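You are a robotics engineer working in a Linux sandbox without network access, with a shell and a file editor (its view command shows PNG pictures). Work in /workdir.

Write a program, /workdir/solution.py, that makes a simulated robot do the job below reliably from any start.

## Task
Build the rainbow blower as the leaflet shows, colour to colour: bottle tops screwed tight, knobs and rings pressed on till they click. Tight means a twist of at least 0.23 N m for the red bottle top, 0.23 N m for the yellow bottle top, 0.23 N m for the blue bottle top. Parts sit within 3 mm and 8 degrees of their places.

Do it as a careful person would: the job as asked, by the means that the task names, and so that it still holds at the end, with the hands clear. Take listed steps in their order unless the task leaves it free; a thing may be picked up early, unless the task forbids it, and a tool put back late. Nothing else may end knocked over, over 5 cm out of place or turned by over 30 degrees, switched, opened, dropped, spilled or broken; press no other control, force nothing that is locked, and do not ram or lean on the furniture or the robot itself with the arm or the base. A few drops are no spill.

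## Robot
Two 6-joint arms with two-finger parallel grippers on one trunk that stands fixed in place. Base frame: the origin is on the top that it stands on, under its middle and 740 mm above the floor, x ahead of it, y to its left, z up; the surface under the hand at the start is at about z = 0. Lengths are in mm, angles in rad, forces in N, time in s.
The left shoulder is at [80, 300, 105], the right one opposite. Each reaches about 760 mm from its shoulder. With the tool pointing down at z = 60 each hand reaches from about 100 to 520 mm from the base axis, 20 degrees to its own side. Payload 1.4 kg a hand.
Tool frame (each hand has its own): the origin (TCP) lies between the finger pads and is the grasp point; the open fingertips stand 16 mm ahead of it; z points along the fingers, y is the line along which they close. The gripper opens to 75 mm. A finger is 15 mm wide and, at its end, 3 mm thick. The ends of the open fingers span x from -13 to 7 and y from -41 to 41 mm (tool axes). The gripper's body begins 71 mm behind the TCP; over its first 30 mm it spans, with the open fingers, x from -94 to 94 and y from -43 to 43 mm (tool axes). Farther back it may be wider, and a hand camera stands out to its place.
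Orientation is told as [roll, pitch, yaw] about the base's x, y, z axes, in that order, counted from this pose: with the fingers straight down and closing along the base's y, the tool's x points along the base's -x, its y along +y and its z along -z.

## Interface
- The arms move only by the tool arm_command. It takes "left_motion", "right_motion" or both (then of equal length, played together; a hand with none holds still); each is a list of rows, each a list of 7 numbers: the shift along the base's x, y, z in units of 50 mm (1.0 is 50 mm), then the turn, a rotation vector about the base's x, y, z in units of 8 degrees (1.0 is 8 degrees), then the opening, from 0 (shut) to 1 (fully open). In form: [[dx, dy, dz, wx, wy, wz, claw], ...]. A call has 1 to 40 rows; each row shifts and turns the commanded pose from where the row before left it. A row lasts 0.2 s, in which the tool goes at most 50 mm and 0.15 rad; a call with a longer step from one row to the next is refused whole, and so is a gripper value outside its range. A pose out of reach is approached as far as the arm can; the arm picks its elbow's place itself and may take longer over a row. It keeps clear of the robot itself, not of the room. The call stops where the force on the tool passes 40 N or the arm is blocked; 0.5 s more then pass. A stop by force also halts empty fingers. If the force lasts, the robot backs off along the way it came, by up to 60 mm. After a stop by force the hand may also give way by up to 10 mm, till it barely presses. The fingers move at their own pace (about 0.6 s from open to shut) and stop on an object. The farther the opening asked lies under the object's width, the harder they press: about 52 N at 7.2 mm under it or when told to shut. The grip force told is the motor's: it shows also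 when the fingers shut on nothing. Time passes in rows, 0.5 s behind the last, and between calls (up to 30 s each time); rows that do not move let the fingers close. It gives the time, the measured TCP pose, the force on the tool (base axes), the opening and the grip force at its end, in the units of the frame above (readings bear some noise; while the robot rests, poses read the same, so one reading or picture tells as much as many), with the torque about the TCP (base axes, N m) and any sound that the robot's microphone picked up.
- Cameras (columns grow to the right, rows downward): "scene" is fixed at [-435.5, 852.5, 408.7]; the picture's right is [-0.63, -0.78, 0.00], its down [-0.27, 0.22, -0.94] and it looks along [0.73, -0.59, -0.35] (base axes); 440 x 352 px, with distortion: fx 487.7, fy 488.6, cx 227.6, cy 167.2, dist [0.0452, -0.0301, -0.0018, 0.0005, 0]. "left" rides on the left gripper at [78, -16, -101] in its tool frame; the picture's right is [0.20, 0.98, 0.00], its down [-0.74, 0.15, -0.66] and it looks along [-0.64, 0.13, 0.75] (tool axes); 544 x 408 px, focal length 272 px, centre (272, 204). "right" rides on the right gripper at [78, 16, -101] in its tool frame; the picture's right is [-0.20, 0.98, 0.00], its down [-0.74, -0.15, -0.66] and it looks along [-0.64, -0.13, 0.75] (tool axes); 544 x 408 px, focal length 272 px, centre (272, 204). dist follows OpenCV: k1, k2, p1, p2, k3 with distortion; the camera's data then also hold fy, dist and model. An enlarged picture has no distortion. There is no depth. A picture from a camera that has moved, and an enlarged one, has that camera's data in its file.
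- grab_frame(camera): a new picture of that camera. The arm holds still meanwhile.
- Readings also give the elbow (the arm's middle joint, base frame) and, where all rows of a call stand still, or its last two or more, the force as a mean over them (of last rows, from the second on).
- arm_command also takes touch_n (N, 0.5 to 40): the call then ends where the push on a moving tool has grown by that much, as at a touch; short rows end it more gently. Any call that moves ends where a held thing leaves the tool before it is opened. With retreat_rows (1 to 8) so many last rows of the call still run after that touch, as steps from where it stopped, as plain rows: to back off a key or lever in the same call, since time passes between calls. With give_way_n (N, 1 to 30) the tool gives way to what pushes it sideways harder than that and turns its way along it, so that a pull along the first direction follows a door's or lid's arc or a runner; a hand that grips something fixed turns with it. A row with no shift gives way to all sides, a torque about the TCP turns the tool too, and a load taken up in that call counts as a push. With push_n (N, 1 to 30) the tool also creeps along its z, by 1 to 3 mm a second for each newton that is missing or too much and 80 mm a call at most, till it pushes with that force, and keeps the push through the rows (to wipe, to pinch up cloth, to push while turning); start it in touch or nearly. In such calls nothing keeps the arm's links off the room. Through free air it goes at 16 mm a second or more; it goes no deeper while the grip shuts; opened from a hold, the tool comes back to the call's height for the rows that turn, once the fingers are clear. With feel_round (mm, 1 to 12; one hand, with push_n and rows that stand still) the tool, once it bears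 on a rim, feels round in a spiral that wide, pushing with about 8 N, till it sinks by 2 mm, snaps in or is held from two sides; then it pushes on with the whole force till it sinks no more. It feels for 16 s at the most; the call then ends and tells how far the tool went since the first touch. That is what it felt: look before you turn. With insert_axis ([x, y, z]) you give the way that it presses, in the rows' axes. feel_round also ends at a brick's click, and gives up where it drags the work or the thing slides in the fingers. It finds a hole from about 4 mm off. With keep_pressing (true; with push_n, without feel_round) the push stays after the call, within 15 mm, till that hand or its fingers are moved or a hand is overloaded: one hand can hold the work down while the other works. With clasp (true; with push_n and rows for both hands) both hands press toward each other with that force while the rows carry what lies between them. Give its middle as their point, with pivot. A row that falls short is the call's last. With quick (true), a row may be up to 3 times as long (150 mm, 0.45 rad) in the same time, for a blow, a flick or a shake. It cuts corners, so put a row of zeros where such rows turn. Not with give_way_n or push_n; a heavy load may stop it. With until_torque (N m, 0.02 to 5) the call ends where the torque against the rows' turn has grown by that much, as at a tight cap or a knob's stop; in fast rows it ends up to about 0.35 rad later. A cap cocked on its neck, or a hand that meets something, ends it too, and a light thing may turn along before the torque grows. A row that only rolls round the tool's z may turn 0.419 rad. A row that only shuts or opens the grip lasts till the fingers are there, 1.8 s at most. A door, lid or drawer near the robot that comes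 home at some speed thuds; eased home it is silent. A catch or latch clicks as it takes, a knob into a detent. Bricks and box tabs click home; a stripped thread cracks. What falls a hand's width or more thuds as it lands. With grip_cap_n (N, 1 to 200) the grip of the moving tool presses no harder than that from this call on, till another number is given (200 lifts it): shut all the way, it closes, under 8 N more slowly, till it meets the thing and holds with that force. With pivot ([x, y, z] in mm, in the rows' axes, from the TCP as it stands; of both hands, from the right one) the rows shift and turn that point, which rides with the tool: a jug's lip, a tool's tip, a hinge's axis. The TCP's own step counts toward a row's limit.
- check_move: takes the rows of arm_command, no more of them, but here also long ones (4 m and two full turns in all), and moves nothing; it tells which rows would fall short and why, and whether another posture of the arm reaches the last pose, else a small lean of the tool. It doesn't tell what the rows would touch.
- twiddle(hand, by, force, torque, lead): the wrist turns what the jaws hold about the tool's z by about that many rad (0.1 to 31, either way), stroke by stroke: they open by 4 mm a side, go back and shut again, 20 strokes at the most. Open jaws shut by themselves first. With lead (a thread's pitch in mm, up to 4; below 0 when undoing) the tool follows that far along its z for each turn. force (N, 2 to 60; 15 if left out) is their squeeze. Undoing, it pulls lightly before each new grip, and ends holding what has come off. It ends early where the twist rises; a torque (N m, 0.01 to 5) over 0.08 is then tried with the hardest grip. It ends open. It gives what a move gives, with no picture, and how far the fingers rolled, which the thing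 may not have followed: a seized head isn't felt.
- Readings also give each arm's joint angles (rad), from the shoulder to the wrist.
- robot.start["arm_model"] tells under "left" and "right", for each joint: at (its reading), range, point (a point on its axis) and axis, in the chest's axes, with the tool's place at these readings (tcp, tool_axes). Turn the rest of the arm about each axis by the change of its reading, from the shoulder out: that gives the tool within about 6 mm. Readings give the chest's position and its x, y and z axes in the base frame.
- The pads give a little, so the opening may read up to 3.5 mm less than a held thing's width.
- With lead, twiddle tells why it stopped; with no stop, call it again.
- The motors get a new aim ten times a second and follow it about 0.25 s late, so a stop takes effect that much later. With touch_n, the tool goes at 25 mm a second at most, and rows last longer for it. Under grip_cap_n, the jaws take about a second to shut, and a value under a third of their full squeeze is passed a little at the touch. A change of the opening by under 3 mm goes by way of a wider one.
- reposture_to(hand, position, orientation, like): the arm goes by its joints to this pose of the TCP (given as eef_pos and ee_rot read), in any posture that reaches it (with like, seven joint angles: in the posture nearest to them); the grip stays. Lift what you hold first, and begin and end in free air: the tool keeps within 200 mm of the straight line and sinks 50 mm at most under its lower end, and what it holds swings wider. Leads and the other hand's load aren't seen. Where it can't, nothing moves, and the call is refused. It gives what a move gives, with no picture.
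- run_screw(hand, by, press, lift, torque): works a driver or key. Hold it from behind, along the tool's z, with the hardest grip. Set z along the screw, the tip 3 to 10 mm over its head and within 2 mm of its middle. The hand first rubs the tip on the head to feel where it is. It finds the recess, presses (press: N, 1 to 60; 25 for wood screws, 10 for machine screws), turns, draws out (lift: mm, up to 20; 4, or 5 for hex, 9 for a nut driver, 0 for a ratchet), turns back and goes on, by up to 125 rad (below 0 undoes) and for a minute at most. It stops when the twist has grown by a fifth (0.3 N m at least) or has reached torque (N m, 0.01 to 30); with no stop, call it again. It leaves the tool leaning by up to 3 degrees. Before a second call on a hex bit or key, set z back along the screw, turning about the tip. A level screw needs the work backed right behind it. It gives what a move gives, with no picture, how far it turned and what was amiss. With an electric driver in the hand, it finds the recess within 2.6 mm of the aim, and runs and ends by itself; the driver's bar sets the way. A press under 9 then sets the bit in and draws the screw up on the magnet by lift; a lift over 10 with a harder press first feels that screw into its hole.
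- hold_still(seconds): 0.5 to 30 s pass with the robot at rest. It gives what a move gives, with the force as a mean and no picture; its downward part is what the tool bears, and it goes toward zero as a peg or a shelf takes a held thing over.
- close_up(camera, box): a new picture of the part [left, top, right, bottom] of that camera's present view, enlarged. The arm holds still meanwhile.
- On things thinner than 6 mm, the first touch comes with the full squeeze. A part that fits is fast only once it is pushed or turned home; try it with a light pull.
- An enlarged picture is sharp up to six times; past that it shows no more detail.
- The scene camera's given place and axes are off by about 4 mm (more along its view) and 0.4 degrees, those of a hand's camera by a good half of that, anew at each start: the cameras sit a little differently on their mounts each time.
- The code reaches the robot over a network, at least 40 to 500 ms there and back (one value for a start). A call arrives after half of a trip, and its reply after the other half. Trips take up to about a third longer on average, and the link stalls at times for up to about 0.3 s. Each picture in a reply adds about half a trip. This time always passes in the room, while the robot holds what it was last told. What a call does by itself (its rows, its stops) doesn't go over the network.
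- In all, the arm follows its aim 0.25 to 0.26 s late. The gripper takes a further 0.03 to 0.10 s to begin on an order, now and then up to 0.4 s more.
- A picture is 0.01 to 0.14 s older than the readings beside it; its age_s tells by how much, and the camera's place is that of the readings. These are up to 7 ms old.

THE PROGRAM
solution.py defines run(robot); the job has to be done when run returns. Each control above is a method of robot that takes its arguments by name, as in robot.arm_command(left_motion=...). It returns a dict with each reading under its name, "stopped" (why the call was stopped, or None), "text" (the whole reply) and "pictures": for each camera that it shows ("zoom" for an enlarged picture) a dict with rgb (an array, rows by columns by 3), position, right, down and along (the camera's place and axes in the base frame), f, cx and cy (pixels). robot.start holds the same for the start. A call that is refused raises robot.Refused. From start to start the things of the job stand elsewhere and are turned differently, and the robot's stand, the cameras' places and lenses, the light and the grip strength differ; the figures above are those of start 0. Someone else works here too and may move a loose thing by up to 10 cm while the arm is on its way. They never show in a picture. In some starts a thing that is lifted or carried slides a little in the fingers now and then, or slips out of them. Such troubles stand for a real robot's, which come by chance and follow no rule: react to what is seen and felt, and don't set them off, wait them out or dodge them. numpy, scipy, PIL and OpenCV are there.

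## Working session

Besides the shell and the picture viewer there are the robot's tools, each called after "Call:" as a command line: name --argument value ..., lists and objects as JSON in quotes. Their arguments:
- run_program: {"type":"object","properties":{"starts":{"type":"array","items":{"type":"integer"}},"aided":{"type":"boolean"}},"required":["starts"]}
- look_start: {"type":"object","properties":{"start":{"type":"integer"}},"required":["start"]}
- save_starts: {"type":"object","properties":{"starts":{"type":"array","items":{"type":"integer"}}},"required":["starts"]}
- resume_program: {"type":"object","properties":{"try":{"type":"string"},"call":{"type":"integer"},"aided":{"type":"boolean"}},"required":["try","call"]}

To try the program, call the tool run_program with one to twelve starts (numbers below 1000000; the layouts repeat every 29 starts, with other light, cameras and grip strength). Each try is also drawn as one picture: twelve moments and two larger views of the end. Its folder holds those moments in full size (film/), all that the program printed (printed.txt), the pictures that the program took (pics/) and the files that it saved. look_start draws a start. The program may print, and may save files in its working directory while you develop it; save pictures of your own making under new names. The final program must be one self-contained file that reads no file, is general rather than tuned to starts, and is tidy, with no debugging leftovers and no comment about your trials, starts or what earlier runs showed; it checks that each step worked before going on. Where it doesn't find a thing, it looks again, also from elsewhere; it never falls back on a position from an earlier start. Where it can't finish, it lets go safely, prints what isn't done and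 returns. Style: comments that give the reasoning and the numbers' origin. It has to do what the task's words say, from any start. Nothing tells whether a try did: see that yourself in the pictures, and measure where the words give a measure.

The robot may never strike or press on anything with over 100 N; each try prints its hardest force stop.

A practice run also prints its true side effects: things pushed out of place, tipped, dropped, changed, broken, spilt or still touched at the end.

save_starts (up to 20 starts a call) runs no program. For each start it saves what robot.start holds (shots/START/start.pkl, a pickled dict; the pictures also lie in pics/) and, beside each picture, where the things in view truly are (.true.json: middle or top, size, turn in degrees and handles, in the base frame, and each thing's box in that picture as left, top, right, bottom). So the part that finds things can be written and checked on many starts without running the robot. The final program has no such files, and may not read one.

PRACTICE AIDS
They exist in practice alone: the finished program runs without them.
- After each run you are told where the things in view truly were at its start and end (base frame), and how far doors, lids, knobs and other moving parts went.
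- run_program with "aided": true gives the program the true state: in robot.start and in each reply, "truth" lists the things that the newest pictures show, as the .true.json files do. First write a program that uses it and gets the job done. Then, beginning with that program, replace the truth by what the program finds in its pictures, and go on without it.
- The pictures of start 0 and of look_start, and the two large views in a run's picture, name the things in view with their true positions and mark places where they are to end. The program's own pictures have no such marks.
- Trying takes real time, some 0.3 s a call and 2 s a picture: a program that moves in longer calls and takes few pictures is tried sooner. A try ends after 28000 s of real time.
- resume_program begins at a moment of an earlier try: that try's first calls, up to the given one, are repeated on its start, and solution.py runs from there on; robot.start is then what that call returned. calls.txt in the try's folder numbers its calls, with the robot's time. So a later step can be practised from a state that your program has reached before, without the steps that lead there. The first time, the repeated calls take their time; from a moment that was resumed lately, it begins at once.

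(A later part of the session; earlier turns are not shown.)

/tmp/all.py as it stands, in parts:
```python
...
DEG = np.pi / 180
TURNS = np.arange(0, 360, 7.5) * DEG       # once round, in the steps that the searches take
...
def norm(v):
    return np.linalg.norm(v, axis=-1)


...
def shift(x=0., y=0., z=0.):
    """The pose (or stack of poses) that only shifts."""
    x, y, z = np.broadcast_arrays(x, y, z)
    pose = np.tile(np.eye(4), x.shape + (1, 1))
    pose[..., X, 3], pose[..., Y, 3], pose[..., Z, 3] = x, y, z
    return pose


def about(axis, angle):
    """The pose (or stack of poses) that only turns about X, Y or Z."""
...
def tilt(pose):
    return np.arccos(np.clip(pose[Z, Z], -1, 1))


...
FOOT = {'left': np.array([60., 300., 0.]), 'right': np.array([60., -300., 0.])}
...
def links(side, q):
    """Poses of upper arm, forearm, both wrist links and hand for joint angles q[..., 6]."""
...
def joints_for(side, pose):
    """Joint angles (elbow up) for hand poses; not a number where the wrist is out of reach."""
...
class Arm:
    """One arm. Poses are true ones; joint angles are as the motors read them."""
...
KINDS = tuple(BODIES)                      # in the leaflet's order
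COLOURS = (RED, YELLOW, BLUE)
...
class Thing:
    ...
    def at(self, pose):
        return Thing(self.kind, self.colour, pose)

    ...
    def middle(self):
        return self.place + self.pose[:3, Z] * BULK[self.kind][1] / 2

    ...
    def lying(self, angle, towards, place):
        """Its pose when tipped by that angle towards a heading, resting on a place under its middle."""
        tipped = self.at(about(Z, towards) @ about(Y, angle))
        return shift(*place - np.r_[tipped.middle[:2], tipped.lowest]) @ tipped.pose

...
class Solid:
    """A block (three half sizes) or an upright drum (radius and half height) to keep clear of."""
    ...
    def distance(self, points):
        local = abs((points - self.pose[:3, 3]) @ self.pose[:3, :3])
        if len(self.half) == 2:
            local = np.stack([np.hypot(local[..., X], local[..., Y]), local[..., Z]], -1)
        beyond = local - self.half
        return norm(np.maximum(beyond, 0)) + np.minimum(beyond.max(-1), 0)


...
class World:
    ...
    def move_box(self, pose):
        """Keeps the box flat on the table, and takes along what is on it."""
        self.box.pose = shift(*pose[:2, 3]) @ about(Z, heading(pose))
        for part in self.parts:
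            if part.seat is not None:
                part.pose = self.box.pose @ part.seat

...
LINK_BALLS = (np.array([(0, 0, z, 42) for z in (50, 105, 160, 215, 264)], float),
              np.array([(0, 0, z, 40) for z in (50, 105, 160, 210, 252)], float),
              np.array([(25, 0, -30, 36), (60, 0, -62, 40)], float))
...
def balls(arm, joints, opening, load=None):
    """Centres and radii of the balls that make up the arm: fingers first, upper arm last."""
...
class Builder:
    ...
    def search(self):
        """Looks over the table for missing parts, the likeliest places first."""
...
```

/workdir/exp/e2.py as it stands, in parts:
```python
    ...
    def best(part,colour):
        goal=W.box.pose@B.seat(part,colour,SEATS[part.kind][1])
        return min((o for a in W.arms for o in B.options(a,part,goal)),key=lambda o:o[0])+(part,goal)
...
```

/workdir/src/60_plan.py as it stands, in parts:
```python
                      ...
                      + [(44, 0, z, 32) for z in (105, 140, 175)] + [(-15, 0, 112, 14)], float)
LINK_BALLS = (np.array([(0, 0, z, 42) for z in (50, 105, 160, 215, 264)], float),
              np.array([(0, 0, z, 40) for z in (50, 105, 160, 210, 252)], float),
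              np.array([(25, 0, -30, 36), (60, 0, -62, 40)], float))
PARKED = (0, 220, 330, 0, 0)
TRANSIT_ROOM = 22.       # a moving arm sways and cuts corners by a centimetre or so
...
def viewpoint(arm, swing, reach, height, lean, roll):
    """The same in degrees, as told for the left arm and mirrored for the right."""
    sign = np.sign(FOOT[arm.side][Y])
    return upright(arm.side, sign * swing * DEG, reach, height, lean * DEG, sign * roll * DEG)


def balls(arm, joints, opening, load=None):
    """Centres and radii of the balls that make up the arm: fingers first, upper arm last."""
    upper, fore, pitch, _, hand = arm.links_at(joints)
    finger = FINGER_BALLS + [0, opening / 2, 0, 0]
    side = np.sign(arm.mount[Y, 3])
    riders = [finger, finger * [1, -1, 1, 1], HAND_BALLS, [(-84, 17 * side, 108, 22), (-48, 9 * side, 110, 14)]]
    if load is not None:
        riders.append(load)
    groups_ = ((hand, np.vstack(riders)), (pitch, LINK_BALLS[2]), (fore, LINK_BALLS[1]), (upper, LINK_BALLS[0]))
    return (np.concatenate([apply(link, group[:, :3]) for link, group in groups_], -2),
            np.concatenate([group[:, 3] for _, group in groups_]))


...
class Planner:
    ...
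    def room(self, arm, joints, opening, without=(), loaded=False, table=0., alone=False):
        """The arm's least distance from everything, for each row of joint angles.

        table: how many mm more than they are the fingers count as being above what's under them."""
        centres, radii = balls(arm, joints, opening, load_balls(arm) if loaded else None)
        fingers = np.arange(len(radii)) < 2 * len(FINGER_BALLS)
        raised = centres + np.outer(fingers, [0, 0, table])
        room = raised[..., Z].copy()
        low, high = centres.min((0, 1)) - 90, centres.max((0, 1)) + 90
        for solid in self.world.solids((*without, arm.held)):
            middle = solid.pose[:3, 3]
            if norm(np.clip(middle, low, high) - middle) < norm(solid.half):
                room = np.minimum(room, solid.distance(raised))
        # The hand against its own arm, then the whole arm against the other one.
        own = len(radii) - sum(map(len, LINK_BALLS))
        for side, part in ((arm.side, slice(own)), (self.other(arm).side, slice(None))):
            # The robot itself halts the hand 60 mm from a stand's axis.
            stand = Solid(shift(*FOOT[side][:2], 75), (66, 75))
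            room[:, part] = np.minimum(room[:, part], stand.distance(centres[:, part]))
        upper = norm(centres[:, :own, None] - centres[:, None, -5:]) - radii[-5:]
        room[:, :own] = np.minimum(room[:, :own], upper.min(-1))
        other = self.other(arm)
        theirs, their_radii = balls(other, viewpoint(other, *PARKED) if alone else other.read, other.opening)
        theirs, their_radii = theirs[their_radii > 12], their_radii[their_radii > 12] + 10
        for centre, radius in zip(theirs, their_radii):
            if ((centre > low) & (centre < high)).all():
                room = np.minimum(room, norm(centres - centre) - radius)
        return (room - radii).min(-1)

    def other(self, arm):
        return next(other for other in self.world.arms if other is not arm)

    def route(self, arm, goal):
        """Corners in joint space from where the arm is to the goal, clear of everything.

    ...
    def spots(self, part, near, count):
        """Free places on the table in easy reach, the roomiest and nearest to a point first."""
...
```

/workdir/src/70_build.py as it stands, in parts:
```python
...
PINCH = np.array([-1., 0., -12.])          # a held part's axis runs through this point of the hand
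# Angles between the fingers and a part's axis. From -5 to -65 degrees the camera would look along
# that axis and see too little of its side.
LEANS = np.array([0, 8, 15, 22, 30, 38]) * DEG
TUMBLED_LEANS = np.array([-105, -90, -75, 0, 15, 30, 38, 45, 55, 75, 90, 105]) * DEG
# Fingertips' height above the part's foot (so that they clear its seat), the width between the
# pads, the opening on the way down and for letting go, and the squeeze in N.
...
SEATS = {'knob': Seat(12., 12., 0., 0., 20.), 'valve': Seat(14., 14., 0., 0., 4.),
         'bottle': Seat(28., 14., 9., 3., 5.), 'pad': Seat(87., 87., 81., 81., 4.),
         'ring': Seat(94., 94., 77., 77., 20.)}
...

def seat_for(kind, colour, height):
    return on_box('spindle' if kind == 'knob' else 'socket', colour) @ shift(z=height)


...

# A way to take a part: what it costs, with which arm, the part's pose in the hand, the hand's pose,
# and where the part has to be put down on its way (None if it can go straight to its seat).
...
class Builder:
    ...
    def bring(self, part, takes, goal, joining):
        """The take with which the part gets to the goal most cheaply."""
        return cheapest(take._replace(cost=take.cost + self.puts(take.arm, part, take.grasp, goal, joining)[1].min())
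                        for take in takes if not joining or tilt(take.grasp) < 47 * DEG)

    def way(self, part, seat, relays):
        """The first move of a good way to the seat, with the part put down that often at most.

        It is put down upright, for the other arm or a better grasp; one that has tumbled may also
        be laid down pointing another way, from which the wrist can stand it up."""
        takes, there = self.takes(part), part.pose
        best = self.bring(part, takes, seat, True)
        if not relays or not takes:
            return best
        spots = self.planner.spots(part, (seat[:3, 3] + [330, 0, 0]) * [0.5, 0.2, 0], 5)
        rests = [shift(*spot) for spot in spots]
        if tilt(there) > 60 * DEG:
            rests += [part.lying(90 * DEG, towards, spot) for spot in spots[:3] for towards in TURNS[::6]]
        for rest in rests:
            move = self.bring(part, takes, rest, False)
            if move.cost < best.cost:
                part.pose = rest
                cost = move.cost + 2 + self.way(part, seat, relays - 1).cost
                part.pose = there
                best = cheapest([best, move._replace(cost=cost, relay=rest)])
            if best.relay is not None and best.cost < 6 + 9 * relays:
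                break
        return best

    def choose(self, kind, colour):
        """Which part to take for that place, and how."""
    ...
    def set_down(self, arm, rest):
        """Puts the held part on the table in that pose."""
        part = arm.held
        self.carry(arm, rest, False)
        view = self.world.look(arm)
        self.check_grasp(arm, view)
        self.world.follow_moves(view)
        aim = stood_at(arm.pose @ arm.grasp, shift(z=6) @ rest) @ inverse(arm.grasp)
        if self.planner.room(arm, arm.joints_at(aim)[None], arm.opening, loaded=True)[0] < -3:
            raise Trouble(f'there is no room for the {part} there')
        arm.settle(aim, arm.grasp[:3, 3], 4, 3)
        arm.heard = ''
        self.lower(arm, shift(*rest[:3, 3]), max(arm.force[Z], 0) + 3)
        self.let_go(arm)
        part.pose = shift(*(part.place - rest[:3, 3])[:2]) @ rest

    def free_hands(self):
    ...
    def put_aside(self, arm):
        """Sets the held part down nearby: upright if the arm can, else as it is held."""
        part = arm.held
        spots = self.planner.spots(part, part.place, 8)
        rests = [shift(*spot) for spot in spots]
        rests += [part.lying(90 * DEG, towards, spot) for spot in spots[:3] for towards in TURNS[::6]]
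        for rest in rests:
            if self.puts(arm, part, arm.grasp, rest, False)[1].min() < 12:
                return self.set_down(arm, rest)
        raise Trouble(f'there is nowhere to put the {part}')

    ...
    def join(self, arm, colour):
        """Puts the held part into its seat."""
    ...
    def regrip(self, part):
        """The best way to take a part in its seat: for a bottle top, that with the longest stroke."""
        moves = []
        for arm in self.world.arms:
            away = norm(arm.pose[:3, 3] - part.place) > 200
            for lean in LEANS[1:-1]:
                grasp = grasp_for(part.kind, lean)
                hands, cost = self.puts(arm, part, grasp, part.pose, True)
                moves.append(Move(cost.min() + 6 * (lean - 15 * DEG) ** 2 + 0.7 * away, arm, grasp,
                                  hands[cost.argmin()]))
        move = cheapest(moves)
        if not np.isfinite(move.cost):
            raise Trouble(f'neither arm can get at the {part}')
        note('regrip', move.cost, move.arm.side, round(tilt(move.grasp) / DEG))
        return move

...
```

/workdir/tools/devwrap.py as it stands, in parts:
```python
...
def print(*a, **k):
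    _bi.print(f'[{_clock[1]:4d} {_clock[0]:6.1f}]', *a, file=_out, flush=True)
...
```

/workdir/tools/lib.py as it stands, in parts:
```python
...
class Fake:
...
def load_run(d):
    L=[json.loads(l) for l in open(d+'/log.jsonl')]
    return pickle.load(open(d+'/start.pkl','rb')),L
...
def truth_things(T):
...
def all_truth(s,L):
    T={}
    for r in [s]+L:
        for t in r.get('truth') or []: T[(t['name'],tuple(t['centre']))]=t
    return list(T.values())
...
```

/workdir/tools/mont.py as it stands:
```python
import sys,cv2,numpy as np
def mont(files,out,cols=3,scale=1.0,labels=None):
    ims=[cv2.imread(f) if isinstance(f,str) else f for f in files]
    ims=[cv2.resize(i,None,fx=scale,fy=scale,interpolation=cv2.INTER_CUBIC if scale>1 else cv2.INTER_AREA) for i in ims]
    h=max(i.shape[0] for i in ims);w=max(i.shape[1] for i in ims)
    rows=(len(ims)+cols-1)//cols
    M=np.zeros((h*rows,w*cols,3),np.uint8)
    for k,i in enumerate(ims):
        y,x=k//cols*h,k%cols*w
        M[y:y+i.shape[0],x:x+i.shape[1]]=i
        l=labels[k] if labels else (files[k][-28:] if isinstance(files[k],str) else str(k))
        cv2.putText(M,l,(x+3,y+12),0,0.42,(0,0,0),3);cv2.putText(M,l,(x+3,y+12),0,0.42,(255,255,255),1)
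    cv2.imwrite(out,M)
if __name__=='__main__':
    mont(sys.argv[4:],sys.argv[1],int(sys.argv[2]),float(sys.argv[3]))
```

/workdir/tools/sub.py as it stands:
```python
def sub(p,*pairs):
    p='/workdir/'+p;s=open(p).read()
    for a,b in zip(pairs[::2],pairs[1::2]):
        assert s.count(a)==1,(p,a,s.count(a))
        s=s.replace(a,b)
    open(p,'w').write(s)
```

```bash
cd /workdir && cat > /tmp/an9.py <<'E'
exec(open('/workdir/tools/lib.py').read())
import re
S=pickle.load(open('runs/017_start15/start.pkl','rb'))
A={k:Arm(Fake(S),k) for k in FOOT};arm=A['left']
def load(f,op):
    D=[]
    for r in map(json.loads,open(f)):
        m=re.search(r'short: row 7 \(row 7: (.*?); short by ([\d.]+) mm and ([\d.]+) rad',r['t'])
        if m: D.append((r['a'],r['z'],r['lean'],r['roll'],op,r['r']+float(m[2]),r.get('own',1),'body' in m[1]))
    return np.array(D)
D=np.vstack([load('runs/018_start15/probe.jsonl',75),load('runs/019_start15/probe.jsonl',36)])
P=np.array([shift(60,300 if d[6] else -300,0)@about(Z,d[0])@shift(d[5],0,d[1])@about(Z,d[3])@about(Y,-d[2]) for d in D]);Q=joints_for('left',P)
def terms(q,op):
    c,rad=balls(arm,q[None],op);c=c[0];own=len(rad)-sum(map(len,LINK_BALLS));T={}
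    for k in FOOT:
        sl=slice(own) if k=='left' else slice(None)
        T['plate'+k[0]]=(Solid(shift(*FOOT[k][:2],30),(15,92,7)).distance(c)-26-rad)[sl]
        T['sh'+k[0]]=(norm(c-links(k,q if k=='left' else A[k].read)[0][:3,3]+[0,0,5])-48-rad)[sl]
    T['upper']=(norm(c[:own,None]-c[None,-5:])-rad[-5:]).min(-1)-rad[:own]
    th,tr=balls(A['right'],A['right'].read,75);T['other']=(norm(c[:,None]-th)-tr).min(-1)-rad
    T['pole']=Solid(shift(z=300),(50,300)).distance(c)-rad
    return T,c,rad
R=[]
for d,q in zip(D,Q):
    T,c,rad=terms(q,d[4]);k=min(T,key=lambda k:T[k].min());R.append((k,T[k].min(),T[k].argmin(),c[T[k].argmin()],T['pole'].min(),c[T['pole'].argmin()]))
for k in sorted({r[0] for r in R}):
    v=[r[1] for r in R if r[0]==k];print(k,len(v),np.percentile(v,[0,5,25,50,75,95,100]))
for i in np.argsort([-r[1] for r in R])[:40]: print((D[i]/[DEG,1,DEG,DEG,1,1,1,1]).round(),R[i][0],round(R[i][1]),R[i][2],R[i][3].round(),'pole',round(R[i][4]),R[i][5].round())
E
python3 /tmp/an9.py
```

```text
other 103 [-13.36  -8.92  -2.24   0.14   3.61   7.92   8.86]
platel 236 [-13.15  -8.57  -4.15  -0.66   2.22   5.87  12.49]
plater 81 [-7.78 -6.71 -3.49 -1.89  0.75  4.18  7.94]
pole 129 [-77.5  -51.   -31.5  -19.71  -8.24  -0.77   8.7 ]
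shl 814 [-10.51  -5.88  -1.16   1.63   3.85   6.76  10.06]
shr 7 [-6.02 -5.5   0.25  6.12  7.75  9.09  9.52]
upper 171 [-16.44 -13.49  -9.23  -5.01  -1.62   2.17   4.7 ]
[   0.   22.  -18. -120.   75.  155.    1.    1.] platel 12 43 [123. 242.  53.] pole 185 [170. 217. 240.]
[   0.   35.  -29. -117.   75.  155.    1.    1.] platel 12 43 [125. 233.  48.] pole 161 [169. 185. 232.]
[   0.   35.  -22. -118.   75.  150.    1.    1.] shl 10 42 [131. 257.  69.] pole 173 [166. 203. 246.]
[  42.   20.   34. -130.   36.  128.    0.    0.] shr 10 43 [ 127. -250.  116.] pole 29 [117.  21. 284.]
[  15.   75.   40. -102.   36.  160.    0.    0.] other 9 50 [ 187. -272.  182.] pole 57 [137.  52. 288.]
[  43.   20.   38. -104.   36.  125.    0.    0.] pole 9 62 [ 95.  26. 284.] pole 9 [ 95.  26. 284.]
[  0.  22. -32. -80.  75. 111.   1.   1.] shl 8 40 [129. 256.  70.] pole 172 [166. 203. 266.]
[  31.   20.   39. -172.   36.  112.    0.    0.] other 8 51 [ 144. -251.  126.] pole 54 [131.  65. 242.]
[ 11.  75.  41. -90.  36. 172.   0.   0.] other 8 60 [ 225. -227.  277.] pole 57 [139.  48. 284.]
[ 50.  22.   8. -95.  75. 138.   1.   1.] platel 8 34 [114. 377.  52.] pole 139 [-18. 230. 338.]
[-35.  22. -32. 102.  75. 130.   1.   1.] shl 8 18 [135. 278.  70.] pole 199 [176. 205. 158.]
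[ 18.  75.  21. -50.  36. 113.   1.   1.] shl 8 40 [138. 318. 133.] pole 153 [-87. 229. 295.]
[-35.  35.  28.  69.  75. 142.   1.   1.] shl 8 18 [128. 246.  90.] pole 85 [ 82. 134.  90.]
[   0.   22.  -10. -123.   75.  154.    1.    1.] shl 8 42 [137. 271.  71.] pole 203 [139. 258. 266.]
[  25.   20.   33. -140.   36.  134.    0.    0.] other 8 50 [ 145. -253.  125.] pole 52 [138.  32. 262.]
[ 50.  35.  35. -84.  75. 139.   1.   1.] platel 8 34 [110. 379.  59.] pole 138 [ 40. 226. 351.]
[  31.   20.   33. -130.   36.  134.    0.    0.] other 8 50 [ 144. -252.  125.] pole 44 [124.  51. 282.]
[  47.   20.   36. -153.   36.  115.    0.    1.] shr 8 43 [ 101. -237.  117.] pole 31 [118.  23. 283.]
[-89.  20.  36. -38.  36. 166.   1.   1.] platel 8 37 [ 54. 169.  58.] pole 50 [ 67.  90. 116.]
[ 50.  75. -19.  63.  75. 121.   1.   1.] platel 8 5 [ 98. 385.  66.] pole 176 [ 52. 263. 363.]
[-35.  22.  24.  82.  75. 136.   1.   1.] shl 8 18 [122. 242.  79.] pole 87 [101. 123.  87.]
[  44.   20.   39. -165.   36.  109.    0.    1.] plater 8 33 [ 112. -225.   50.] pole 41 [130.  11. 277.]
[-59.  75.   8.  61.  36. 108.   1.   1.] shl 8 15 [111. 234. 119.] pole 116 [ 18. 187. 171.]
[  29.   20.   39. -139.   36.  124.    0.    0.] other 8 43 [ 131. -254.  118.] pole 49 [128.  55. 282.]
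[   0.   35.  -27. -109.   75.  139.    1.    1.] platel 8 43 [119. 221.  51.] pole 159 [173. 178. 235.]
[  0.  35. -15. 124.  75. 159.   1.   1.] shl 8 21 [125. 351.  72.] pole 152 [-32. 242. 335.]
[-23.  75.  37. -49.  36. 124.   1.   1.] shl 8 40 [136. 274. 126.] pole 195 [-31. 285. 219.]
[ 19.  75.  20. -48.  36. 112.   1.   1.] shl 8 40 [137. 319. 133.] pole 151 [-88. 227. 293.]
[  0.  22.   3. -60.  75. 123.   1.   1.] shl 8 40 [141. 273.  82.] pole 212 [180. 207.  86.]
[-58.  75.  -1.  66.  36. 105.   1.   1.] shl 8 15 [115. 238. 119.] pole 115 [ 35. 183. 184.]
[  27.   35.   33. -134.   36.  142.    0.    0.] other 8 43 [ 147. -261.  130.] pole 52 [135.  43. 276.]
[   0.   22.  -30. -113.   75.  146.    1.    1.] platel 8 43 [121. 226.  33.] pole 154 [171. 174. 216.]
[ -8.  75.  33. -49.  36. 121.   1.   1.] shl 8 40 [139. 291. 128.] pole 177 [-68. 260. 255.]
[  39.   20.   40. -108.   36.  122.    0.    0.] other 8 50 [ 133. -244.  127.] pole 14 [100.  29. 283.]
[  0.  22.   5.  65.  75. 128.   1.   1.] shl 7 18 [143. 321.  82.] pole 192 [-41. 281. 339.]
[  0.  35. -17. 122.  75. 155.   1.   1.] shl 7 20 [136. 335.  76.] pole 149 [-25. 239. 338.]
[  45.   20.   38. -155.   36.  110.    0.    1.] shr 7 43 [ 101. -238.  118.] pole 34 [122.  20. 281.]
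[ 50.  75.  23. -56.  75. 129.   1.   1.] shl 7 40 [119. 352. 132.] pole 81 [-14. 172. 309.]
[ 46.  35.   9.  40.  36. 108.   1.   1.] shl 7 18 [105. 375.  95.] pole 103 [-28. 193. 316.]
[  0.  22.  17.  79.  75. 136.   1.   1.] shl 7 18 [145. 297.  81.] pole 196 [192. 187. 101.]
```

```bash
cd /workdir && cat tools/sub.py && cat >> /tmp/an9.py <<'E'
from scipy.optimize import least_squares
idx=[i for i,r in enumerate(R) if r[0].startswith('plate')]
CC=[terms(Q[i],D[i,4])[1:] for i in idx]
own=len(CC[0][1])-sum(map(len,LINK_BALLS))
C=np.array([c[:own]-[60,300 if D[i,6] else -300,0] for (c,_),i in zip(CC,idx)]);rad=CC[0][1][:own]
f=lambda p:(Solid(shift(0,0,p[0]),(0,p[1],0)).distance(C)-rad-p[2]).min(-1)
r=least_squares(f,[22,77,40],loss='soft_l1',f_scale=2);print(r.x,np.percentile(f(r.x),[0,5,25,50,75,95,100]))
f=lambda p:(Solid(shift(0,0,0),p[:3]).distance(C)-rad-p[3]).min(-1)
r=least_squares(f,[30,100,50,10],loss='soft_l1',f_scale=2);print(r.x,np.percentile(f(r.x),[0,5,25,50,75,95,100]))
f=lambda p:(Solid(shift(0,0,0),p[:3]).distance(C)-rad).min(-1)
r=least_squares(f,[30,100,50],loss='soft_l1',f_scale=2);print(r.x,np.percentile(f(r.x),[0,5,25,50,75,95,100]))
E
python3 /tmp/an9.py | tail -3
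```

```text
def sub(p,*pairs):
    p='/workdir/'+p;s=open(p).read()
    for a,b in zip(pairs[::2],pairs[1::2]):
        assert s.count(a)==1,(p,a,s.count(a))
        s=s.replace(a,b)
    open(p,'w').write(s)
[28.8  77.72 44.02] [-13.82 -10.91  -3.61   0.24   2.83   6.2   11.36]
[19.78 93.98 40.31 20.13] [-14.86  -7.42  -2.24  -0.11   3.09   6.43  12.96]
[ 34.87 109.44  58.49] [-14.84  -7.03  -2.94   0.02   2.95   7.38  17.36]
```

```bash
cd /workdir && python3 - <<'E'
exec(open('tools/sub.py').read())
sub('src/60_plan.py',
"""LINK_BALLS = (np.array([(0, 0, z, 42) for z in (50, 105, 160, 215, 264)], float),
""","""LINK_BALLS = (np.array([(0, 0, z, 41) for z in (264, 215, 160, 105, 50)] + [(0, 0, -5, 50)], float),
""",
"""PARKED = (0,""","""FOOT_PLATE = (35, 109, 58)       # half sizes of the space over it that the robot keeps its hands out of
PARKED = (0,""",
"fingers first, upper arm last.","fingers first, the shoulder last.",
"""        # The hand against its own arm, then the whole arm against the other one.
        own = len(radii) - sum(map(len, LINK_BALLS))
        for side, part in ((arm.side, slice(own)), (self.other(arm).side, slice(None))):
            # The robot itself halts the hand 60 mm from a stand's axis.
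            stand = Solid(shift(*FOOT[side][:2], 75), (66, 75))
            room[:, part] = np.minimum(room[:, part], stand.distance(centres[:, part]))
        upper = norm(centres[:, :own, None] - centres[:, None, -5:]) - radii[-5:]
        room[:, :own] = np.minimum(room[:, :own], upper.min(-1))
        other = self.other(arm)
        theirs, their_radii = balls(other, viewpoint(other, *PARKED) if alone else other.read, other.opening)
        theirs, their_radii = theirs[their_radii > 12], their_radii[their_radii > 12] + 10
        for centre, radius in zip(theirs, their_radii):
            if ((centre > low) & (centre < high)).all():
                room = np.minimum(room, norm(centres - centre) - radius)
        return (room - radii).min(-1)
""","""        other = self.other(arm)
        theirs, their_radii = balls(other, viewpoint(other, *PARKED) if alone else other.read, other.opening)
        for centre, radius in zip(theirs[their_radii > 12], their_radii[their_radii > 12] + 5):
            if ((centre > low) & (centre < high)).all():
                room = np.minimum(room, norm(centres - centre) - radius)
        # The robot itself halts the hand near its upper arm and both foot plates. That limit is
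        # known to 6 mm and harmless to meet, so within those 6 mm a pose is only discouraged.
        hand, upper = slice(len(radii) - sum(map(len, LINK_BALLS))), slice(-len(LINK_BALLS[0]), None)
        limits = [(norm(centres[:, hand, None] - centres[:, None, upper]) - radii[upper]).min(-1)]
        limits += [Solid(shift(*foot), FOOT_PLATE).distance(centres[:, hand]) for foot in FOOT.values()]
        limit = (np.min(limits, axis=0) - radii[hand]).min(-1)
        return np.minimum((room - radii)[:, :-1].min(-1), np.maximum(limit, (limit + 6) / 2))
""")
sub('src/70_build.py',
"""# Angles between the fingers and a part's axis. From -5 to -65 degrees the camera would look along
# that axis and see too little of its side.
LEANS = np.array([0, 8, 15, 22, 30, 38]) * DEG
TUMBLED_LEANS = np.array([-105, -90, -75, 0, 15, 30, 38, 45, 55, 75, 90, 105]) * DEG
""","""# Angles between the fingers and a part's axis. Below 0 the camera looks too nearly along that axis
# for joining, but such a grasp fetches a part out from under the arm's own shoulder.
LEANS = np.array([-28, -15, 0, 8, 15, 22, 30, 38]) * DEG
TUMBLED_LEANS = np.array([-105, -90, -75, -60, 0, 15, 30, 38, 45, 55, 62, 75, 90, 105]) * DEG
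SELF_RIGHTING = 28 * DEG                   # let go at this tilt, all but a bottle top fall back upright
""",
"if not joining or tilt(take.grasp) < 47 * DEG)","if not joining or 0 <= lean_of(take.grasp) < 47 * DEG)",
"""def seat_for(""","""def lean_of(grasp):
    return np.arctan2(grasp[X, Z], grasp[Z, Z])


def seat_for(""",
"""# A way to take a part:""","""def come_to_rest(part, pose):
    \"\"\"The pose in which a part ends up when it is let go on the table.\"\"\"
    return shift(*part.at(pose).middle[:2]) if tilt(pose) < 1.5 * SELF_RIGHTING else pose


def ways_to_rest(part, spots, tipped):
    \"\"\"Poses for putting a part down: upright on each spot and, if it is tipped, less so or not at all.\"\"\"
    angles = (SELF_RIGHTING, 90 * DEG)[part.kind == 'bottle':] if tipped else ()
    return [shift(*spot) for spot in spots] + [part.lying(angle, towards, spot) for angle in angles
                                               for spot in spots[:3] for towards in TURNS[::6]]


# A way to take a part:""",
"""        rests = [shift(*spot) for spot in spots]
        if tilt(there) > 60 * DEG:
            rests += [part.lying(90 * DEG, towards, spot) for spot in spots[:3] for towards in TURNS[::6]]
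        for rest in rests:
            move = self.bring(part, takes, rest, False)
            if move.cost < best.cost:
                part.pose = rest
""","""        for rest in ways_to_rest(part, spots, tilt(there) > 60 * DEG):
            move = self.bring(part, takes, rest, False)
            if move.cost < best.cost:
                part.pose = come_to_rest(part, rest)
""",
"""        part.pose = shift(*(part.place - rest[:3, 3])[:2]) @ rest
""","""        part.pose = come_to_rest(part, shift(*(part.place - rest[:3, 3])[:2]) @ rest)
""",
"""        spots = self.planner.spots(part, part.place, 8)
        rests = [shift(*spot) for spot in spots]
        rests += [part.lying(90 * DEG, towards, spot) for spot in spots[:3] for towards in TURNS[::6]]
        for rest in rests:
""","""        for rest in ways_to_rest(part, self.planner.spots(part, part.place, 8), True):
""",
"for lean in LEANS[1:-1]:","for lean in LEANS[3:-1]:",
"upright on each spot and, if it is tipped, less so or not at all.","upright on each spot; if it is tipped, also aslant or lying.",
)
E
cat > tools/plans.py <<'E'
"""Offline: does every part of every known layout have a plan? python3 tools/plans.py starts..."""
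exec(open('/workdir/tools/lib.py').read())
import time
_n=note
def note(*a): pass
def world_for(st):
    S=pickle.load(open(f'/workdir/shots/{st}/start.pkl','rb'));B=Builder(Fake(S));W=B.world
    T={}
    for c in ['scene','left','right']:
        for t in json.load(open(f'/workdir/shots/{st}/pics/000_{c}.true.json'))['things']: T[(t['name'],tuple(t['centre']))]=t
    T=list(T.values());TT=truth_things(T)
    W.box=[t for t in TT if t.kind=='box'][0];W.parts=[t for t in TT if t.kind!='box'];W.sides=(-720,720);W.unsure=np.zeros(3)
    W.furniture=[Solid(shift(*t['centre'][:2],10.5)@about(Z,t['yaw']*DEG),(t['size'][0]/2+2,t['size'][1]/2+2,10.5)) for t in T if 'holder' in t['name']]
    for t in W.parts:
        if t.t['tilt']>5: t.pose=t.lying(t.t['tilt']*DEG,t.t['yaw']*DEG,np.r_[t.t['centre'][:2],0])
    for a in W.arms: a.read=viewpoint(a,*PARKED)
    return B
if __name__=='__main__':
  for st in sys.argv[1:]:
    B=world_for(st);W=B.world;out=[];t0=time.time()
    for kind in KINDS:
        for colour in COLOURS:
            try:
                part,move=B.choose(kind,colour)
                out.append('%s%d:%.0f%s%d%s'%(kind[0],colour,move.cost,move.arm.side[0],lean_of(move.grasp)/DEG,'' if move.relay is None else 'R'))
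                part.seat=seat_for(kind,colour,SEATS[kind].home);part.fast=True;W.move_box(W.box.pose)
            except Trouble as t: out.append(f'{kind}{colour}:**{str(t)[:9]}**')
    print(st,' '.join(out),round(time.time()-t0),flush=True)
E
(python3 tools/plans.py 0 1 2 3 4 5 6 7 8 9 10 > /tmp/p1.txt 2>&1 &  python3 tools/plans.py 11 12 13 14 15 16 17 18 19 20 21 > /tmp/p2.txt 2>&1; wait); cat /tmp/p1.txt /tmp/p2.txt
```

```text
0 k0:5l14 k1:4l14 k2:5l14 v0:4l14 v1:4l14 v2:5l14 b0:5l0 b1:5l0 b2:6l22 p0:5l22 p1:5l29 p2:4l14 r0:4l14 r1:5l14 r2:4l14 3
1 k0:5r8 k1:4r14 k2:4r14 v0:5l14 v1:6r8 valve2:**it has no** b0:6l14 b1:6r14 b2:8l29 p0:6r22 p1:5r14 p2:5r14 r0:4l14 r1:5l22 ring2:**it has no** 3
2 k0:5l14 k1:4l14 k2:4l22 v0:4l8 v1:4l8 valve2:**it has no** b0:5l14 b1:5l8 b2:5l14 p0:5l29 p1:5l14 p2:5l14 r0:5l14 r1:5l22 ring2:**it has no** 3
3 knob0:**it has no** k1:4r14 k2:4r14 v0:4l14 v1:5r22 v2:6r38 b0:7r14 b1:5r8 b2:5r14 p0:5r14 p1:4r14 p2:5r14 r0:5l22 r1:5r14 r2:11l14R 3
4 k0:5r14 k1:4r14 k2:4r14 v0:4l14 v1:4l14 v2:5r29 b0:7l22 b1:6r0 b2:7r29 p0:6r14 p1:5r8 p2:4r14 r0:5l14 r1:6r22 r2:12l8R 4
5 k0:5r14 k1:4r14 k2:4r14 v0:4l14 v1:5l22 v2:5r29 b0:7r22 b1:6r14 b2:7r29 p0:5r14 p1:4r14 pad2:**it has no** ring0:**it has no** r1:6l29 r2:11l8R 3
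6 k0:6l38 k1:4r14 k2:4r14 v0:4l14 v1:4l14 v2:4l22 b0:6l8 b1:8r29 b2:7l22 p0:12r14R p1:5r29 p2:5r22 r0:4l14 r1:5l14 r2:5l22 4
7 k0:4r14 k1:4r14 k2:5r8 v0:4r14 v1:5r29 valve2:**it has no** b0:5r0 b1:5r14 b2:5r0 p0:4r14 p1:4r14 p2:5r29 r0:5r29 ring1:**it has no** r2:4r22 2
8 k0:5r22 k1:4r14 k2:5r14 v0:5l22 v1:5l8 v2:7l0 b0:9r38 bottle1:**neither a** b2:7l22 p0:5l14 p1:5r22 p2:5r14 r0:4l14 r1:5l14 r2:5l22 3
9 k0:5l14 k1:4r14 k2:4r8 v0:4l14 v1:4l14 v2:5r14 b0:7l22 b1:6r14 b2:8r38 p0:5r22 p1:5r22 p2:4r14 r0:5l14 r1:5l22 r2:6l38 4
10 k0:6r38 k1:4r14 k2:5r8 v0:5l22 v1:5l14 v2:6l8 b0:6r22 b1:6r22 b2:8l22 p0:4r14 p1:5r14 p2:5r14 r0:6l29 r1:5l22 r2:5l14 3
11 k0:5r29 k1:5r14 k2:5r14 v0:4l14 v1:4l14 v2:5l14 b0:10r38 b1:6l14 b2:7r22 p0:6r38 p1:5r22 p2:5r14 r0:4l14 r1:4l14 r2:5l22 4
12 k0:4r8 k1:4r14 k2:5r14 v0:5r14 v1:5r29 v2:8r38 b0:9l29 b1:6r22 b2:7r22 pad0:**it has no** p1:4r14 p2:5r22 r0:5l29 r1:5r14 r2:5l22 3
13 k0:4r14 k1:4r14 k2:5r14 v0:4l14 v1:4l14 v2:5r14 b0:6l14 b1:7r22 b2:8r38 p0:5r29 p1:5r14 p2:4r14 r0:5l14 r1:5l22 r2:5l29 4
14 k0:4r8 k1:4r14 k2:5r8 v0:4r14 v1:5r22 v2:7r0 b0:6r14 b1:5r0 b2:6r8 p0:4r14 p1:5r14 p2:4r14 r0:5l29 r1:5r14 r2:6r29 3
15 knob0:**it has no** k1:5r14 k2:5r14 v0:4l14 v1:4l14 v2:13l-28R b0:14r-59R b1:5l0 b2:6l14 p0:6l38 p1:5r22 p2:5r14 r0:4l14 r1:6l14 r2:5l14 5
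16 k0:4r8 knob1:**it has no** k2:5r22 v0:4l14 v1:5r14 valve2:**it has no** b0:5r0 b1:5r8 b2:5r14 p0:5r14 p1:4r14 p2:4r14 r0:5r14 r1:6l38 r2:5r29 2
17 k0:5l14 k1:5l14 k2:4r14 v0:4l14 v1:4l8 v2:5l14 b0:7l29 b1:7r29 b2:6r14 p0:5r29 p1:5r22 p2:5r14 r0:4l14 r1:4l14 r2:5l22 4
18 k0:5l8 k1:4r8 k2:5r8 v0:4l14 v1:4l14 v2:5l22 b0:7l22 b1:7r14 b2:5r0 p0:5r29 p1:5r14 p2:5r14 r0:4l14 r1:5l22 r2:5l29 3
19 k0:6r0 k1:7r0 k2:4r14 v0:4l14 v1:4l14 v2:5r22 b0:8r22 b1:7l22 b2:6r14 p0:5r22 p1:5r14 p2:4r14 r0:4l14 r1:5r22 r2:5l29 4
20 k0:4r8 k1:4r14 k2:5r14 v0:4l14 v1:4r22 v2:5r29 b0:7r14 b1:5r14 b2:5r0 p0:5r14 p1:4r14 pad2:**it has no** r0:5r14 r1:5r22 r2:11l22R 3
21 k0:5r14 k1:5r14 k2:20r-28R v0:4l8 v1:4l14 v2:5l8 b0:6l8 b1:7l29 b2:6l14 p0:6l29 p1:5r22 p2:5r14 r0:5l22 r1:5l14 r2:5l14 5
```

```bash
cd /workdir && cat exp/surv.py; cat tools/rp.py; python3 - <<'E'
exec(open('/workdir/tools/lib.py').read())
S,L=load_run('/workdir/runs/011_start8')
for t in all_truth(S,L):
    if 'bottle' in t['name']: print(t)
print([(r['n'],r['call']) for r in L][:80])
E
```

```text
exec(open('/workdir/tools/lib.py').read())
import time
ims=[]
for st in sys.argv[2:]:
    s,L,A,V=replay('/workdir/runs/011_start'+st);t=time.time()
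    for k,(e,m) in pickle.load(open(f'/tmp/true{st}.pkl','rb')).items(): A[k].mount=m.copy();A[k].mount[:3,3]+=e[13:16]
    for v in V: v.locate()
    W=World(Fake(s));W.arms=list(A.values());W.views=V
    W.map_parts(((40,60),(12,20),(6,12)));t1=time.time()-t;W.map_furniture()
    TT=all_truth(s,L);T=truth_things(TT)
    print('start',st,round(t1,1),round(time.time()-t,1),W.sides)
    for a in A.values(): print(a.side,np.r_[a.error[:8]/DEG,a.error[8:11],a.error[11:13]/DEG,a.error[13:16],a.error[16:]/DEG].round(1))
    o=[]
    for t in T:
        c=[p for p in W.things if (p.kind,p.colour)==(t.kind,t.colour)]
        if not c: o.append(f'{t} MISSING');continue
        p=min(c,key=lambda p:norm(p.place-t.place));o.append(f"{t.kind[:3]}{t.colour}:{sum(x[0] is p.mark for v in V for x in v.sightings)} "+','.join(map(str,np.round(p.place-t.place).astype(int)[:2])))
    print('; '.join(o))
    for f in W.furniture[2:]: print('   F',f.pose[:3,3].round(),round(heading(f.pose)/DEG),f.half.round())
    for t in TT:
        if t['name'] in('leaflet','bottle top holder'): print('   T',t['centre'],t['yaw'],t['size'])
    im=np.dstack([W.mat*90]*3);P=np.dstack([W.mat_plan,np.full(W.mat.shape,3.)])
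    for so in W.solids(): im[so.distance(P)<0,2]=255
    ims.append(np.ascontiguousarray(im[::-1,::-1]))
mont(ims,sys.argv[1],3,1)
"""exec this; B = rerun('016_start12', N) replays the logged replies into that run's own program till call N has been answered."""
import json,pickle,cv2,sys,glob,os,numpy as np
sys.path.insert(0,'/workdir/tools')
from mont import mont
np.set_printoptions(precision=2,suppress=True,linewidth=170)
class Stop(BaseException): pass
class Replay:
    class Refused(Exception): pass
    def __init__(s,d,N): s.d=d;s.N=N;s.start=pickle.load(open(d+'/start.pkl','rb'));s.L=[json.loads(l) for l in open(d+'/log.jsonl')];s.i=0;s.T={}
    def __getattr__(s,name):
        def call(**k):
            if s.i>=s.N: raise Stop()
            r=dict(s.L[s.i]);s.i+=1
            assert r['call']==name,(s.i,r['call'],name)
            r['pictures']={c:dict(p,rgb=cv2.imread(f"{s.d}/p{r['n']:04d}.png")[...,::-1]) for c,p in r['pics'].items()}
            return r
        return call
def rerun(run,N,src=None,loud=10**9):
    text=open(src or f'/workdir/runs/{run[:3]}_solution.py').read().split('# ---- development only')[0]
    G=globals();R=Replay('/workdir/runs/'+run,N)
    def note(*a):
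        if R.i>=loud: print(R.i,'.',*[np.round(x,2).tolist() if isinstance(x,np.ndarray) else round(x,2) if isinstance(x,float) else x for x in a])
    G['note']=note;open('/tmp/rp_src.py','w').write(text)
    exec(compile(text.replace("print('STEP'","note('STEP'").replace("print('TROUBLE'","note('TROUBLE'"),'/tmp/rp_src.py','exec'),G)
    seen=[];init=G['View'].__init__
    def keep(s,*a,**k): init(s,*a,**k);s.n=R.i;seen.append(s)
    G['View'].__init__=keep
    B=G['Builder'](R)
    try: B.build()
    except Stop: pass
    B.seen={v.n:v for v in seen};B.R=R
    return B
def draw(view,things,k=1,others=None):
    im=cv2.resize(np.uint8(np.clip(view.rgb[...,::-1],0,255)),None,fx=k,fy=k,interpolation=cv2.INTER_CUBIC)
    cv2.drawContours(im,cv2.findContours(cv2.resize(np.uint8(view.hand),None,fx=k,fy=k),cv2.RETR_LIST,cv2.CHAIN_APPROX_SIMPLE)[0],-1,(255,0,255),1)
    for t in things:
        P=outline(view,t,view.near(t,things if others is None else others))[0]
        for u in view.project(apply(t.pose,P)): cv2.circle(im,tuple(np.int32((u+.5)*k)),1,(0,255,0),-1)
    return im
def truth(R,n):
    return {(t['name'],i):t for i,t in enumerate(R.L[n-1].get('truth') or [])}
{'name': 'red bottle top', 'centre': [505.0, -147.0, 42.0], 'size': [53.0, 53.0, 84.0], 'yaw': 104.0, 'tilt': 0, 'foot_top_z': [0.0, 84.0]}
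{'name': 'yellow bottle top', 'centre': [382.0, 157.0, 42.0], 'size': [53.0, 53.0, 84.0], 'yaw': -163.0, 'tilt': 32, 'foot_top_z': [-11.0, 95.0]}
{'name': 'blue bottle top', 'centre': [528.0, 374.0, 42.0], 'size': [53.0, 53.0, 84.0], 'yaw': -175.0, 'tilt': 0, 'foot_top_z': [0.0, 84.0]}
[(1, 'arm_command'), (2, 'grab_frame'), (3, 'arm_command'), (4, 'grab_frame'), (5, 'arm_command'), (6, 'grab_frame'), (7, 'arm_command'), (8, 'grab_frame'), (9, 'arm_command'), (10, 'grab_frame'), (11, 'arm_command'), (12, 'grab_frame'), (13, 'arm_command'), (14, 'grab_frame'), (15, 'arm_command'), (16, 'grab_frame'), (17, 'arm_command'), (18, 'grab_frame'), (19, 'arm_command'), (20, 'grab_frame'), (21, 'arm_command'), (22, 'grab_frame'), (23, 'arm_command'), (24, 'grab_frame'), (25, 'arm_command'), (26, 'arm_command'), (27, 'grab_frame'), (28, 'arm_command'), (29, 'grab_frame'), (30, 'arm_command'), (31, 'grab_frame'), (32, 'arm_command'), (33, 'grab_frame'), (34, 'arm_command'), (35, 'grab_frame'), (36, 'arm_command'), (37, 'grab_frame'), (38, 'arm_command'), (39, 'grab_frame'), (40, 'arm_command'), (41, 'grab_frame'), (42, 'arm_command'), (43, 'grab_frame'), (44, 'arm_command'), (45, 'grab_frame'), (46, 'arm_command'), (47, 'grab_frame'), (48, 'arm_command'), (49, 'grab_frame'), (50, 'arm_command')]
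```

```bash
cd /workdir && (timeout 570 python3 tools/fake.py 8 > /tmp/f8.txt 2>&1 & timeout 570 python3 tools/fake.py 15 > /tmp/f15.txt 2>&1; wait); for f in /tmp/f8.txt /tmp/f15.txt; do grep -v "confirm\|STEP" $f | cut -c1-200 | tail -45; echo; done
```

```text
  . 290 61 peek left 35.35 [-0.7, -0.02, 1.67, 1.14, 0.0, 0.0]
  . 293 62 peek left 32.9 [0.7, -0.24, 1.86, 1.17, 0.0, 0.61]
  . 295 62 peek right 30.43 [-1.05, -0.24, 1.86, 1.17, -0.0, -1.22]
  . 298 63 peek right 24.7 [1.05, -0.24, 1.86, 1.17, 0.0, -1.83]
  . 300 63 peek left 23.08 [0.0, -0.24, 1.86, 1.17, -0.0, 1.83]
  . 303 64 peek right 23.4 [0.0, -0.02, 1.67, 1.14, -0.0, 0.0]
  . 306 64 peek left 19.14 [1.4, -0.24, 1.86, 1.17, -0.0, -1.83]
  . 309 65 peek right 18.18 [-1.05, -0.24, 1.86, 1.17, -0.0, 0.0]
  . 312 65 peek left 15.94 [-1.4, 0.48, 1.04, 1.27, 0.0, 0.0]
  . 315 65 peek right 15.29 [1.4, 0.48, 1.04, 1.27, -0.0, 1.83]
  . 318 66 peek left 15.72 [0.0, -0.02, 1.67, 1.14, -0.0, 0.0]
  . 321 66 peek right 12.66 [-0.7, 0.22, 1.41, 1.17, -0.0, 1.83]
TROUBLE blue knob: it has not been found
  . 324 67 peek left 40.14 [-0.7, -0.02, 1.67, 1.14, 0.0, 1.22]
  . 327 68 peek left 38.4 [-1.4, 0.48, 1.04, 1.27, 0.0, 1.83]
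  . 329 68 peek left 36.32 [0.35, -0.24, 1.86, 1.17, -0.0, 1.83]
  . 331 69 peek right 33.75 [-0.7, -0.24, 1.86, 1.17, -0.0, -0.61]
  . 334 69 peek right 27.53 [0.0, -0.24, 1.86, 1.17, -0.0, 0.0]
  . 336 69 peek left 26.59 [0.7, -0.24, 1.86, 1.17, 0.0, 1.22]
  . 339 70 peek left 23.19 [-1.05, -0.24, 1.86, 1.17, -0.0, 1.83]
  . 341 70 peek right 20.35 [-1.4, -0.24, 1.86, 1.17, 0.0, 1.83]
  . 344 71 peek left 20.79 [0.0, 0.22, 1.41, 1.17, -0.0, 0.0]
  . 347 71 peek left 17.53 [1.05, -0.02, 1.67, 1.14, 0.0, 0.61]
  . 349 71 peek right 17.23 [-0.35, 0.22, 1.41, 1.17, -0.0, 0.61]
  . 352 72 peek right 16.06 [1.4, 0.48, 1.04, 1.27, -0.0, -0.0]
  . 354 72 peek left 15.27 [-1.4, 0.48, 1.04, 1.27, 0.0, 0.0]
  . 357 73 peek right 12.5 [0.7, 0.48, 1.04, 1.27, 0.0, 0.0]
TROUBLE blue knob: it has not been found
  . 360 74 peek right 39.94 [1.05, -0.24, 1.86, 1.17, 0.0, -1.83]
  . 362 74 peek right 38.92 [-0.35, -0.24, 1.86, 1.17, 0.0, -1.83]
  . 364 74 peek left 37.88 [0.35, -0.24, 1.86, 1.17, -0.0, 1.83]
  . 367 75 peek right 29.21 [-1.05, -0.24, 1.86, 1.17, -0.0, -0.61]
  . 370 75 peek right 27.82 [0.7, 0.22, 1.41, 1.17, 0.0, -0.61]
  . 372 76 peek right 27.38 [1.4, 0.48, 1.04, 1.27, -0.0, 1.83]
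  . 374 76 peek left 23.89 [0.35, -0.02, 1.67, 1.14, -0.0, -0.61]
  . 377 77 peek left 21.83 [1.4, -0.24, 1.86, 1.17, -0.0, -1.83]
  . 379 77 peek right 21.54 [0.0, -0.24, 1.86, 1.17, -0.0, -1.83]
  . 382 77 peek right 18.75 [-0.7, -0.24, 1.86, 1.17, -0.0, -1.22]
  . 384 77 peek left 16.43 [-0.35, -0.24, 1.86, 1.17, -0.0, -0.61]
  . 387 78 peek left 13.77 [-1.05, 0.22, 1.41, 1.17, -0.0, -0.61]
  . 389 79 peek right 13.36 [1.4, 0.48, 1.04, 1.27, -0.0, 1.22]
  . 392 79 peek left 12.41 [0.7, -0.02, 1.67, 1.14, -0.0, 1.22]
TROUBLE blue knob: it has not been found
Not done: blue knob, red valve, yellow valve, blue valve, red bottle, yellow bottle, blue bottle, red pad, yellow pad, blue pad, red ring, yellow ring, blue ring
396 79.47468757629395

  . 946 258 peek left 19.39 [-1.05, -0.02, 1.67, 1.14, -0.0, -0.61]
  . 948 259 peek left 9.73 [-1.05, -0.24, 1.86, 1.17, -0.0, -0.61]
  . 950 259 peek left 4.97 [-1.05, -0.24, 1.86, 1.17, -0.0, 0.0]
  . 952 260 peek left 4.04 [1.75, -0.24, 1.86, 1.17, -0.0, 1.83]
  . 954 260 peek right 3.57 [-0.35, 0.48, 1.04, 1.27, 0.0, 0.61]
  . 957 260 peek left 3.58 [-1.4, 0.48, 1.04, 1.27, 0.0, 0.0]
  . 960 261 peek right 2.94 [-1.05, -0.24, 1.86, 1.17, -0.0, -1.83]
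  . 963 261 peek left 2.79 [0.35, -0.24, 1.86, 1.17, -0.0, 0.61]
  . 966 261 peek right 2.61 [1.05, 0.48, 1.04, 1.27, 0.0, -1.83]
  . 969 262 peek right 2.12 [0.0, -0.02, 1.67, 1.14, -0.0, -0.61]
  . 971 262 peek left 1.92 [1.4, -0.24, 1.86, 1.17, -0.0, 1.83]
  . 974 263 peek left 1.8 [0.35, 0.22, 1.41, 1.17, 0.0, -0.61]
  . 976 263 regrip 3.4 left 8
  . 979 264 peek right 1.71 [1.4, 0.22, 1.41, 1.17, -0.0, -1.83]
  . 982 264 peek right 1.63 [-1.75, -0.24, 1.86, 1.17, 0.0, -1.83]
  . 984 265 peek right 1.58 [-0.7, 0.22, 1.41, 1.17, -0.0, -1.83]
  . 986 265 peek right 1.42 [0.7, 0.48, 1.04, 1.27, 0.0, -1.22]
  . 986 265 regrip 3.99 right 8
TROUBLE blue bottle: the blue bottle top is not where it was
  . 989 266 peek left 95.78 [-1.05, -0.02, 1.67, 1.14, -0.0, 0.61]
  . 993 272 anyhow blue bottle top [(1.96, 1, 0), (1.96, 1, 0), (1.75, 179, 125), (1.42, 1, 0), (1.29, 166, 118)] [[0.0, 0.01, 1.0], [260.72, -19.31, 0.27]]
  . 993 272 peek left 42.55 [-1.05, -0.02, 1.67, 1.14, -0.0, 1.83]
  . 995 273 peek left 17.89 [-1.05, -0.02, 1.67, 1.14, -0.0, 1.22]
  . 997 274 peek left 8.63 [-1.05, -0.24, 1.86, 1.17, -0.0, 0.0]
  . 999 274 peek left 4.26 [-1.05, -0.02, 1.67, 1.14, -0.0, -0.61]
  . 1001 275 peek left 2.21 [-0.7, -0.24, 1.86, 1.17, -0.0, -1.22]
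  . 1003 275 peek right 1.44 [0.7, -0.24, 1.86, 1.17, 0.0, 1.22]
  . 1003 276 regrip 3.4 left 8
  . 1006 276 peek right 1.44 [0.7, -0.24, 1.86, 1.17, 0.0, 1.22]
  . 1006 277 regrip 3.79 left 15
TROUBLE blue bottle: the blue bottle top is not where it was
  . 1009 277 peek left 98.08 [-1.05, -0.02, 1.67, 1.14, -0.0, 1.83]
  . 1011 278 peek left 41.99 [-1.05, -0.02, 1.67, 1.14, -0.0, 0.61]
  . 1014 279 peek left 17.75 [-1.05, -0.24, 1.86, 1.17, -0.0, 0.61]
  . 1017 285 anyhow blue bottle top [(1.97, 1, 0), (1.74, 179, 125), (1.45, 1, 1), (1.15, 30, 1), (1.12, 22, 9)] [[0.0, 0.01, 1.0], [260.73, -19.35, 0.28]]
  . 1017 285 peek left 8.5 [-1.05, 0.22, 1.41, 1.17, -0.0, 1.83]
  . 1019 286 peek right 4.21 [1.05, -0.02, 1.67, 1.14, 0.0, -1.83]
  . 1022 287 peek left 2.16 [-1.05, -0.24, 1.86, 1.17, -0.0, -0.61]
  . 1025 287 peek right 1.26 [0.7, -0.02, 1.67, 1.14, -0.0, 1.83]
  . 1025 288 regrip 3.4 left 8
  . 1028 288 peek right 1.26 [0.7, -0.02, 1.67, 1.14, -0.0, 1.83]
  . 1028 288 regrip 3.79 left 15
TROUBLE blue bottle: the blue bottle top is not where it was
Not done: red bottle, yellow bottle, blue bottle, red pad, yellow pad, blue pad, red ring, yellow ring, blue ring
1032 288.94951343536377
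```

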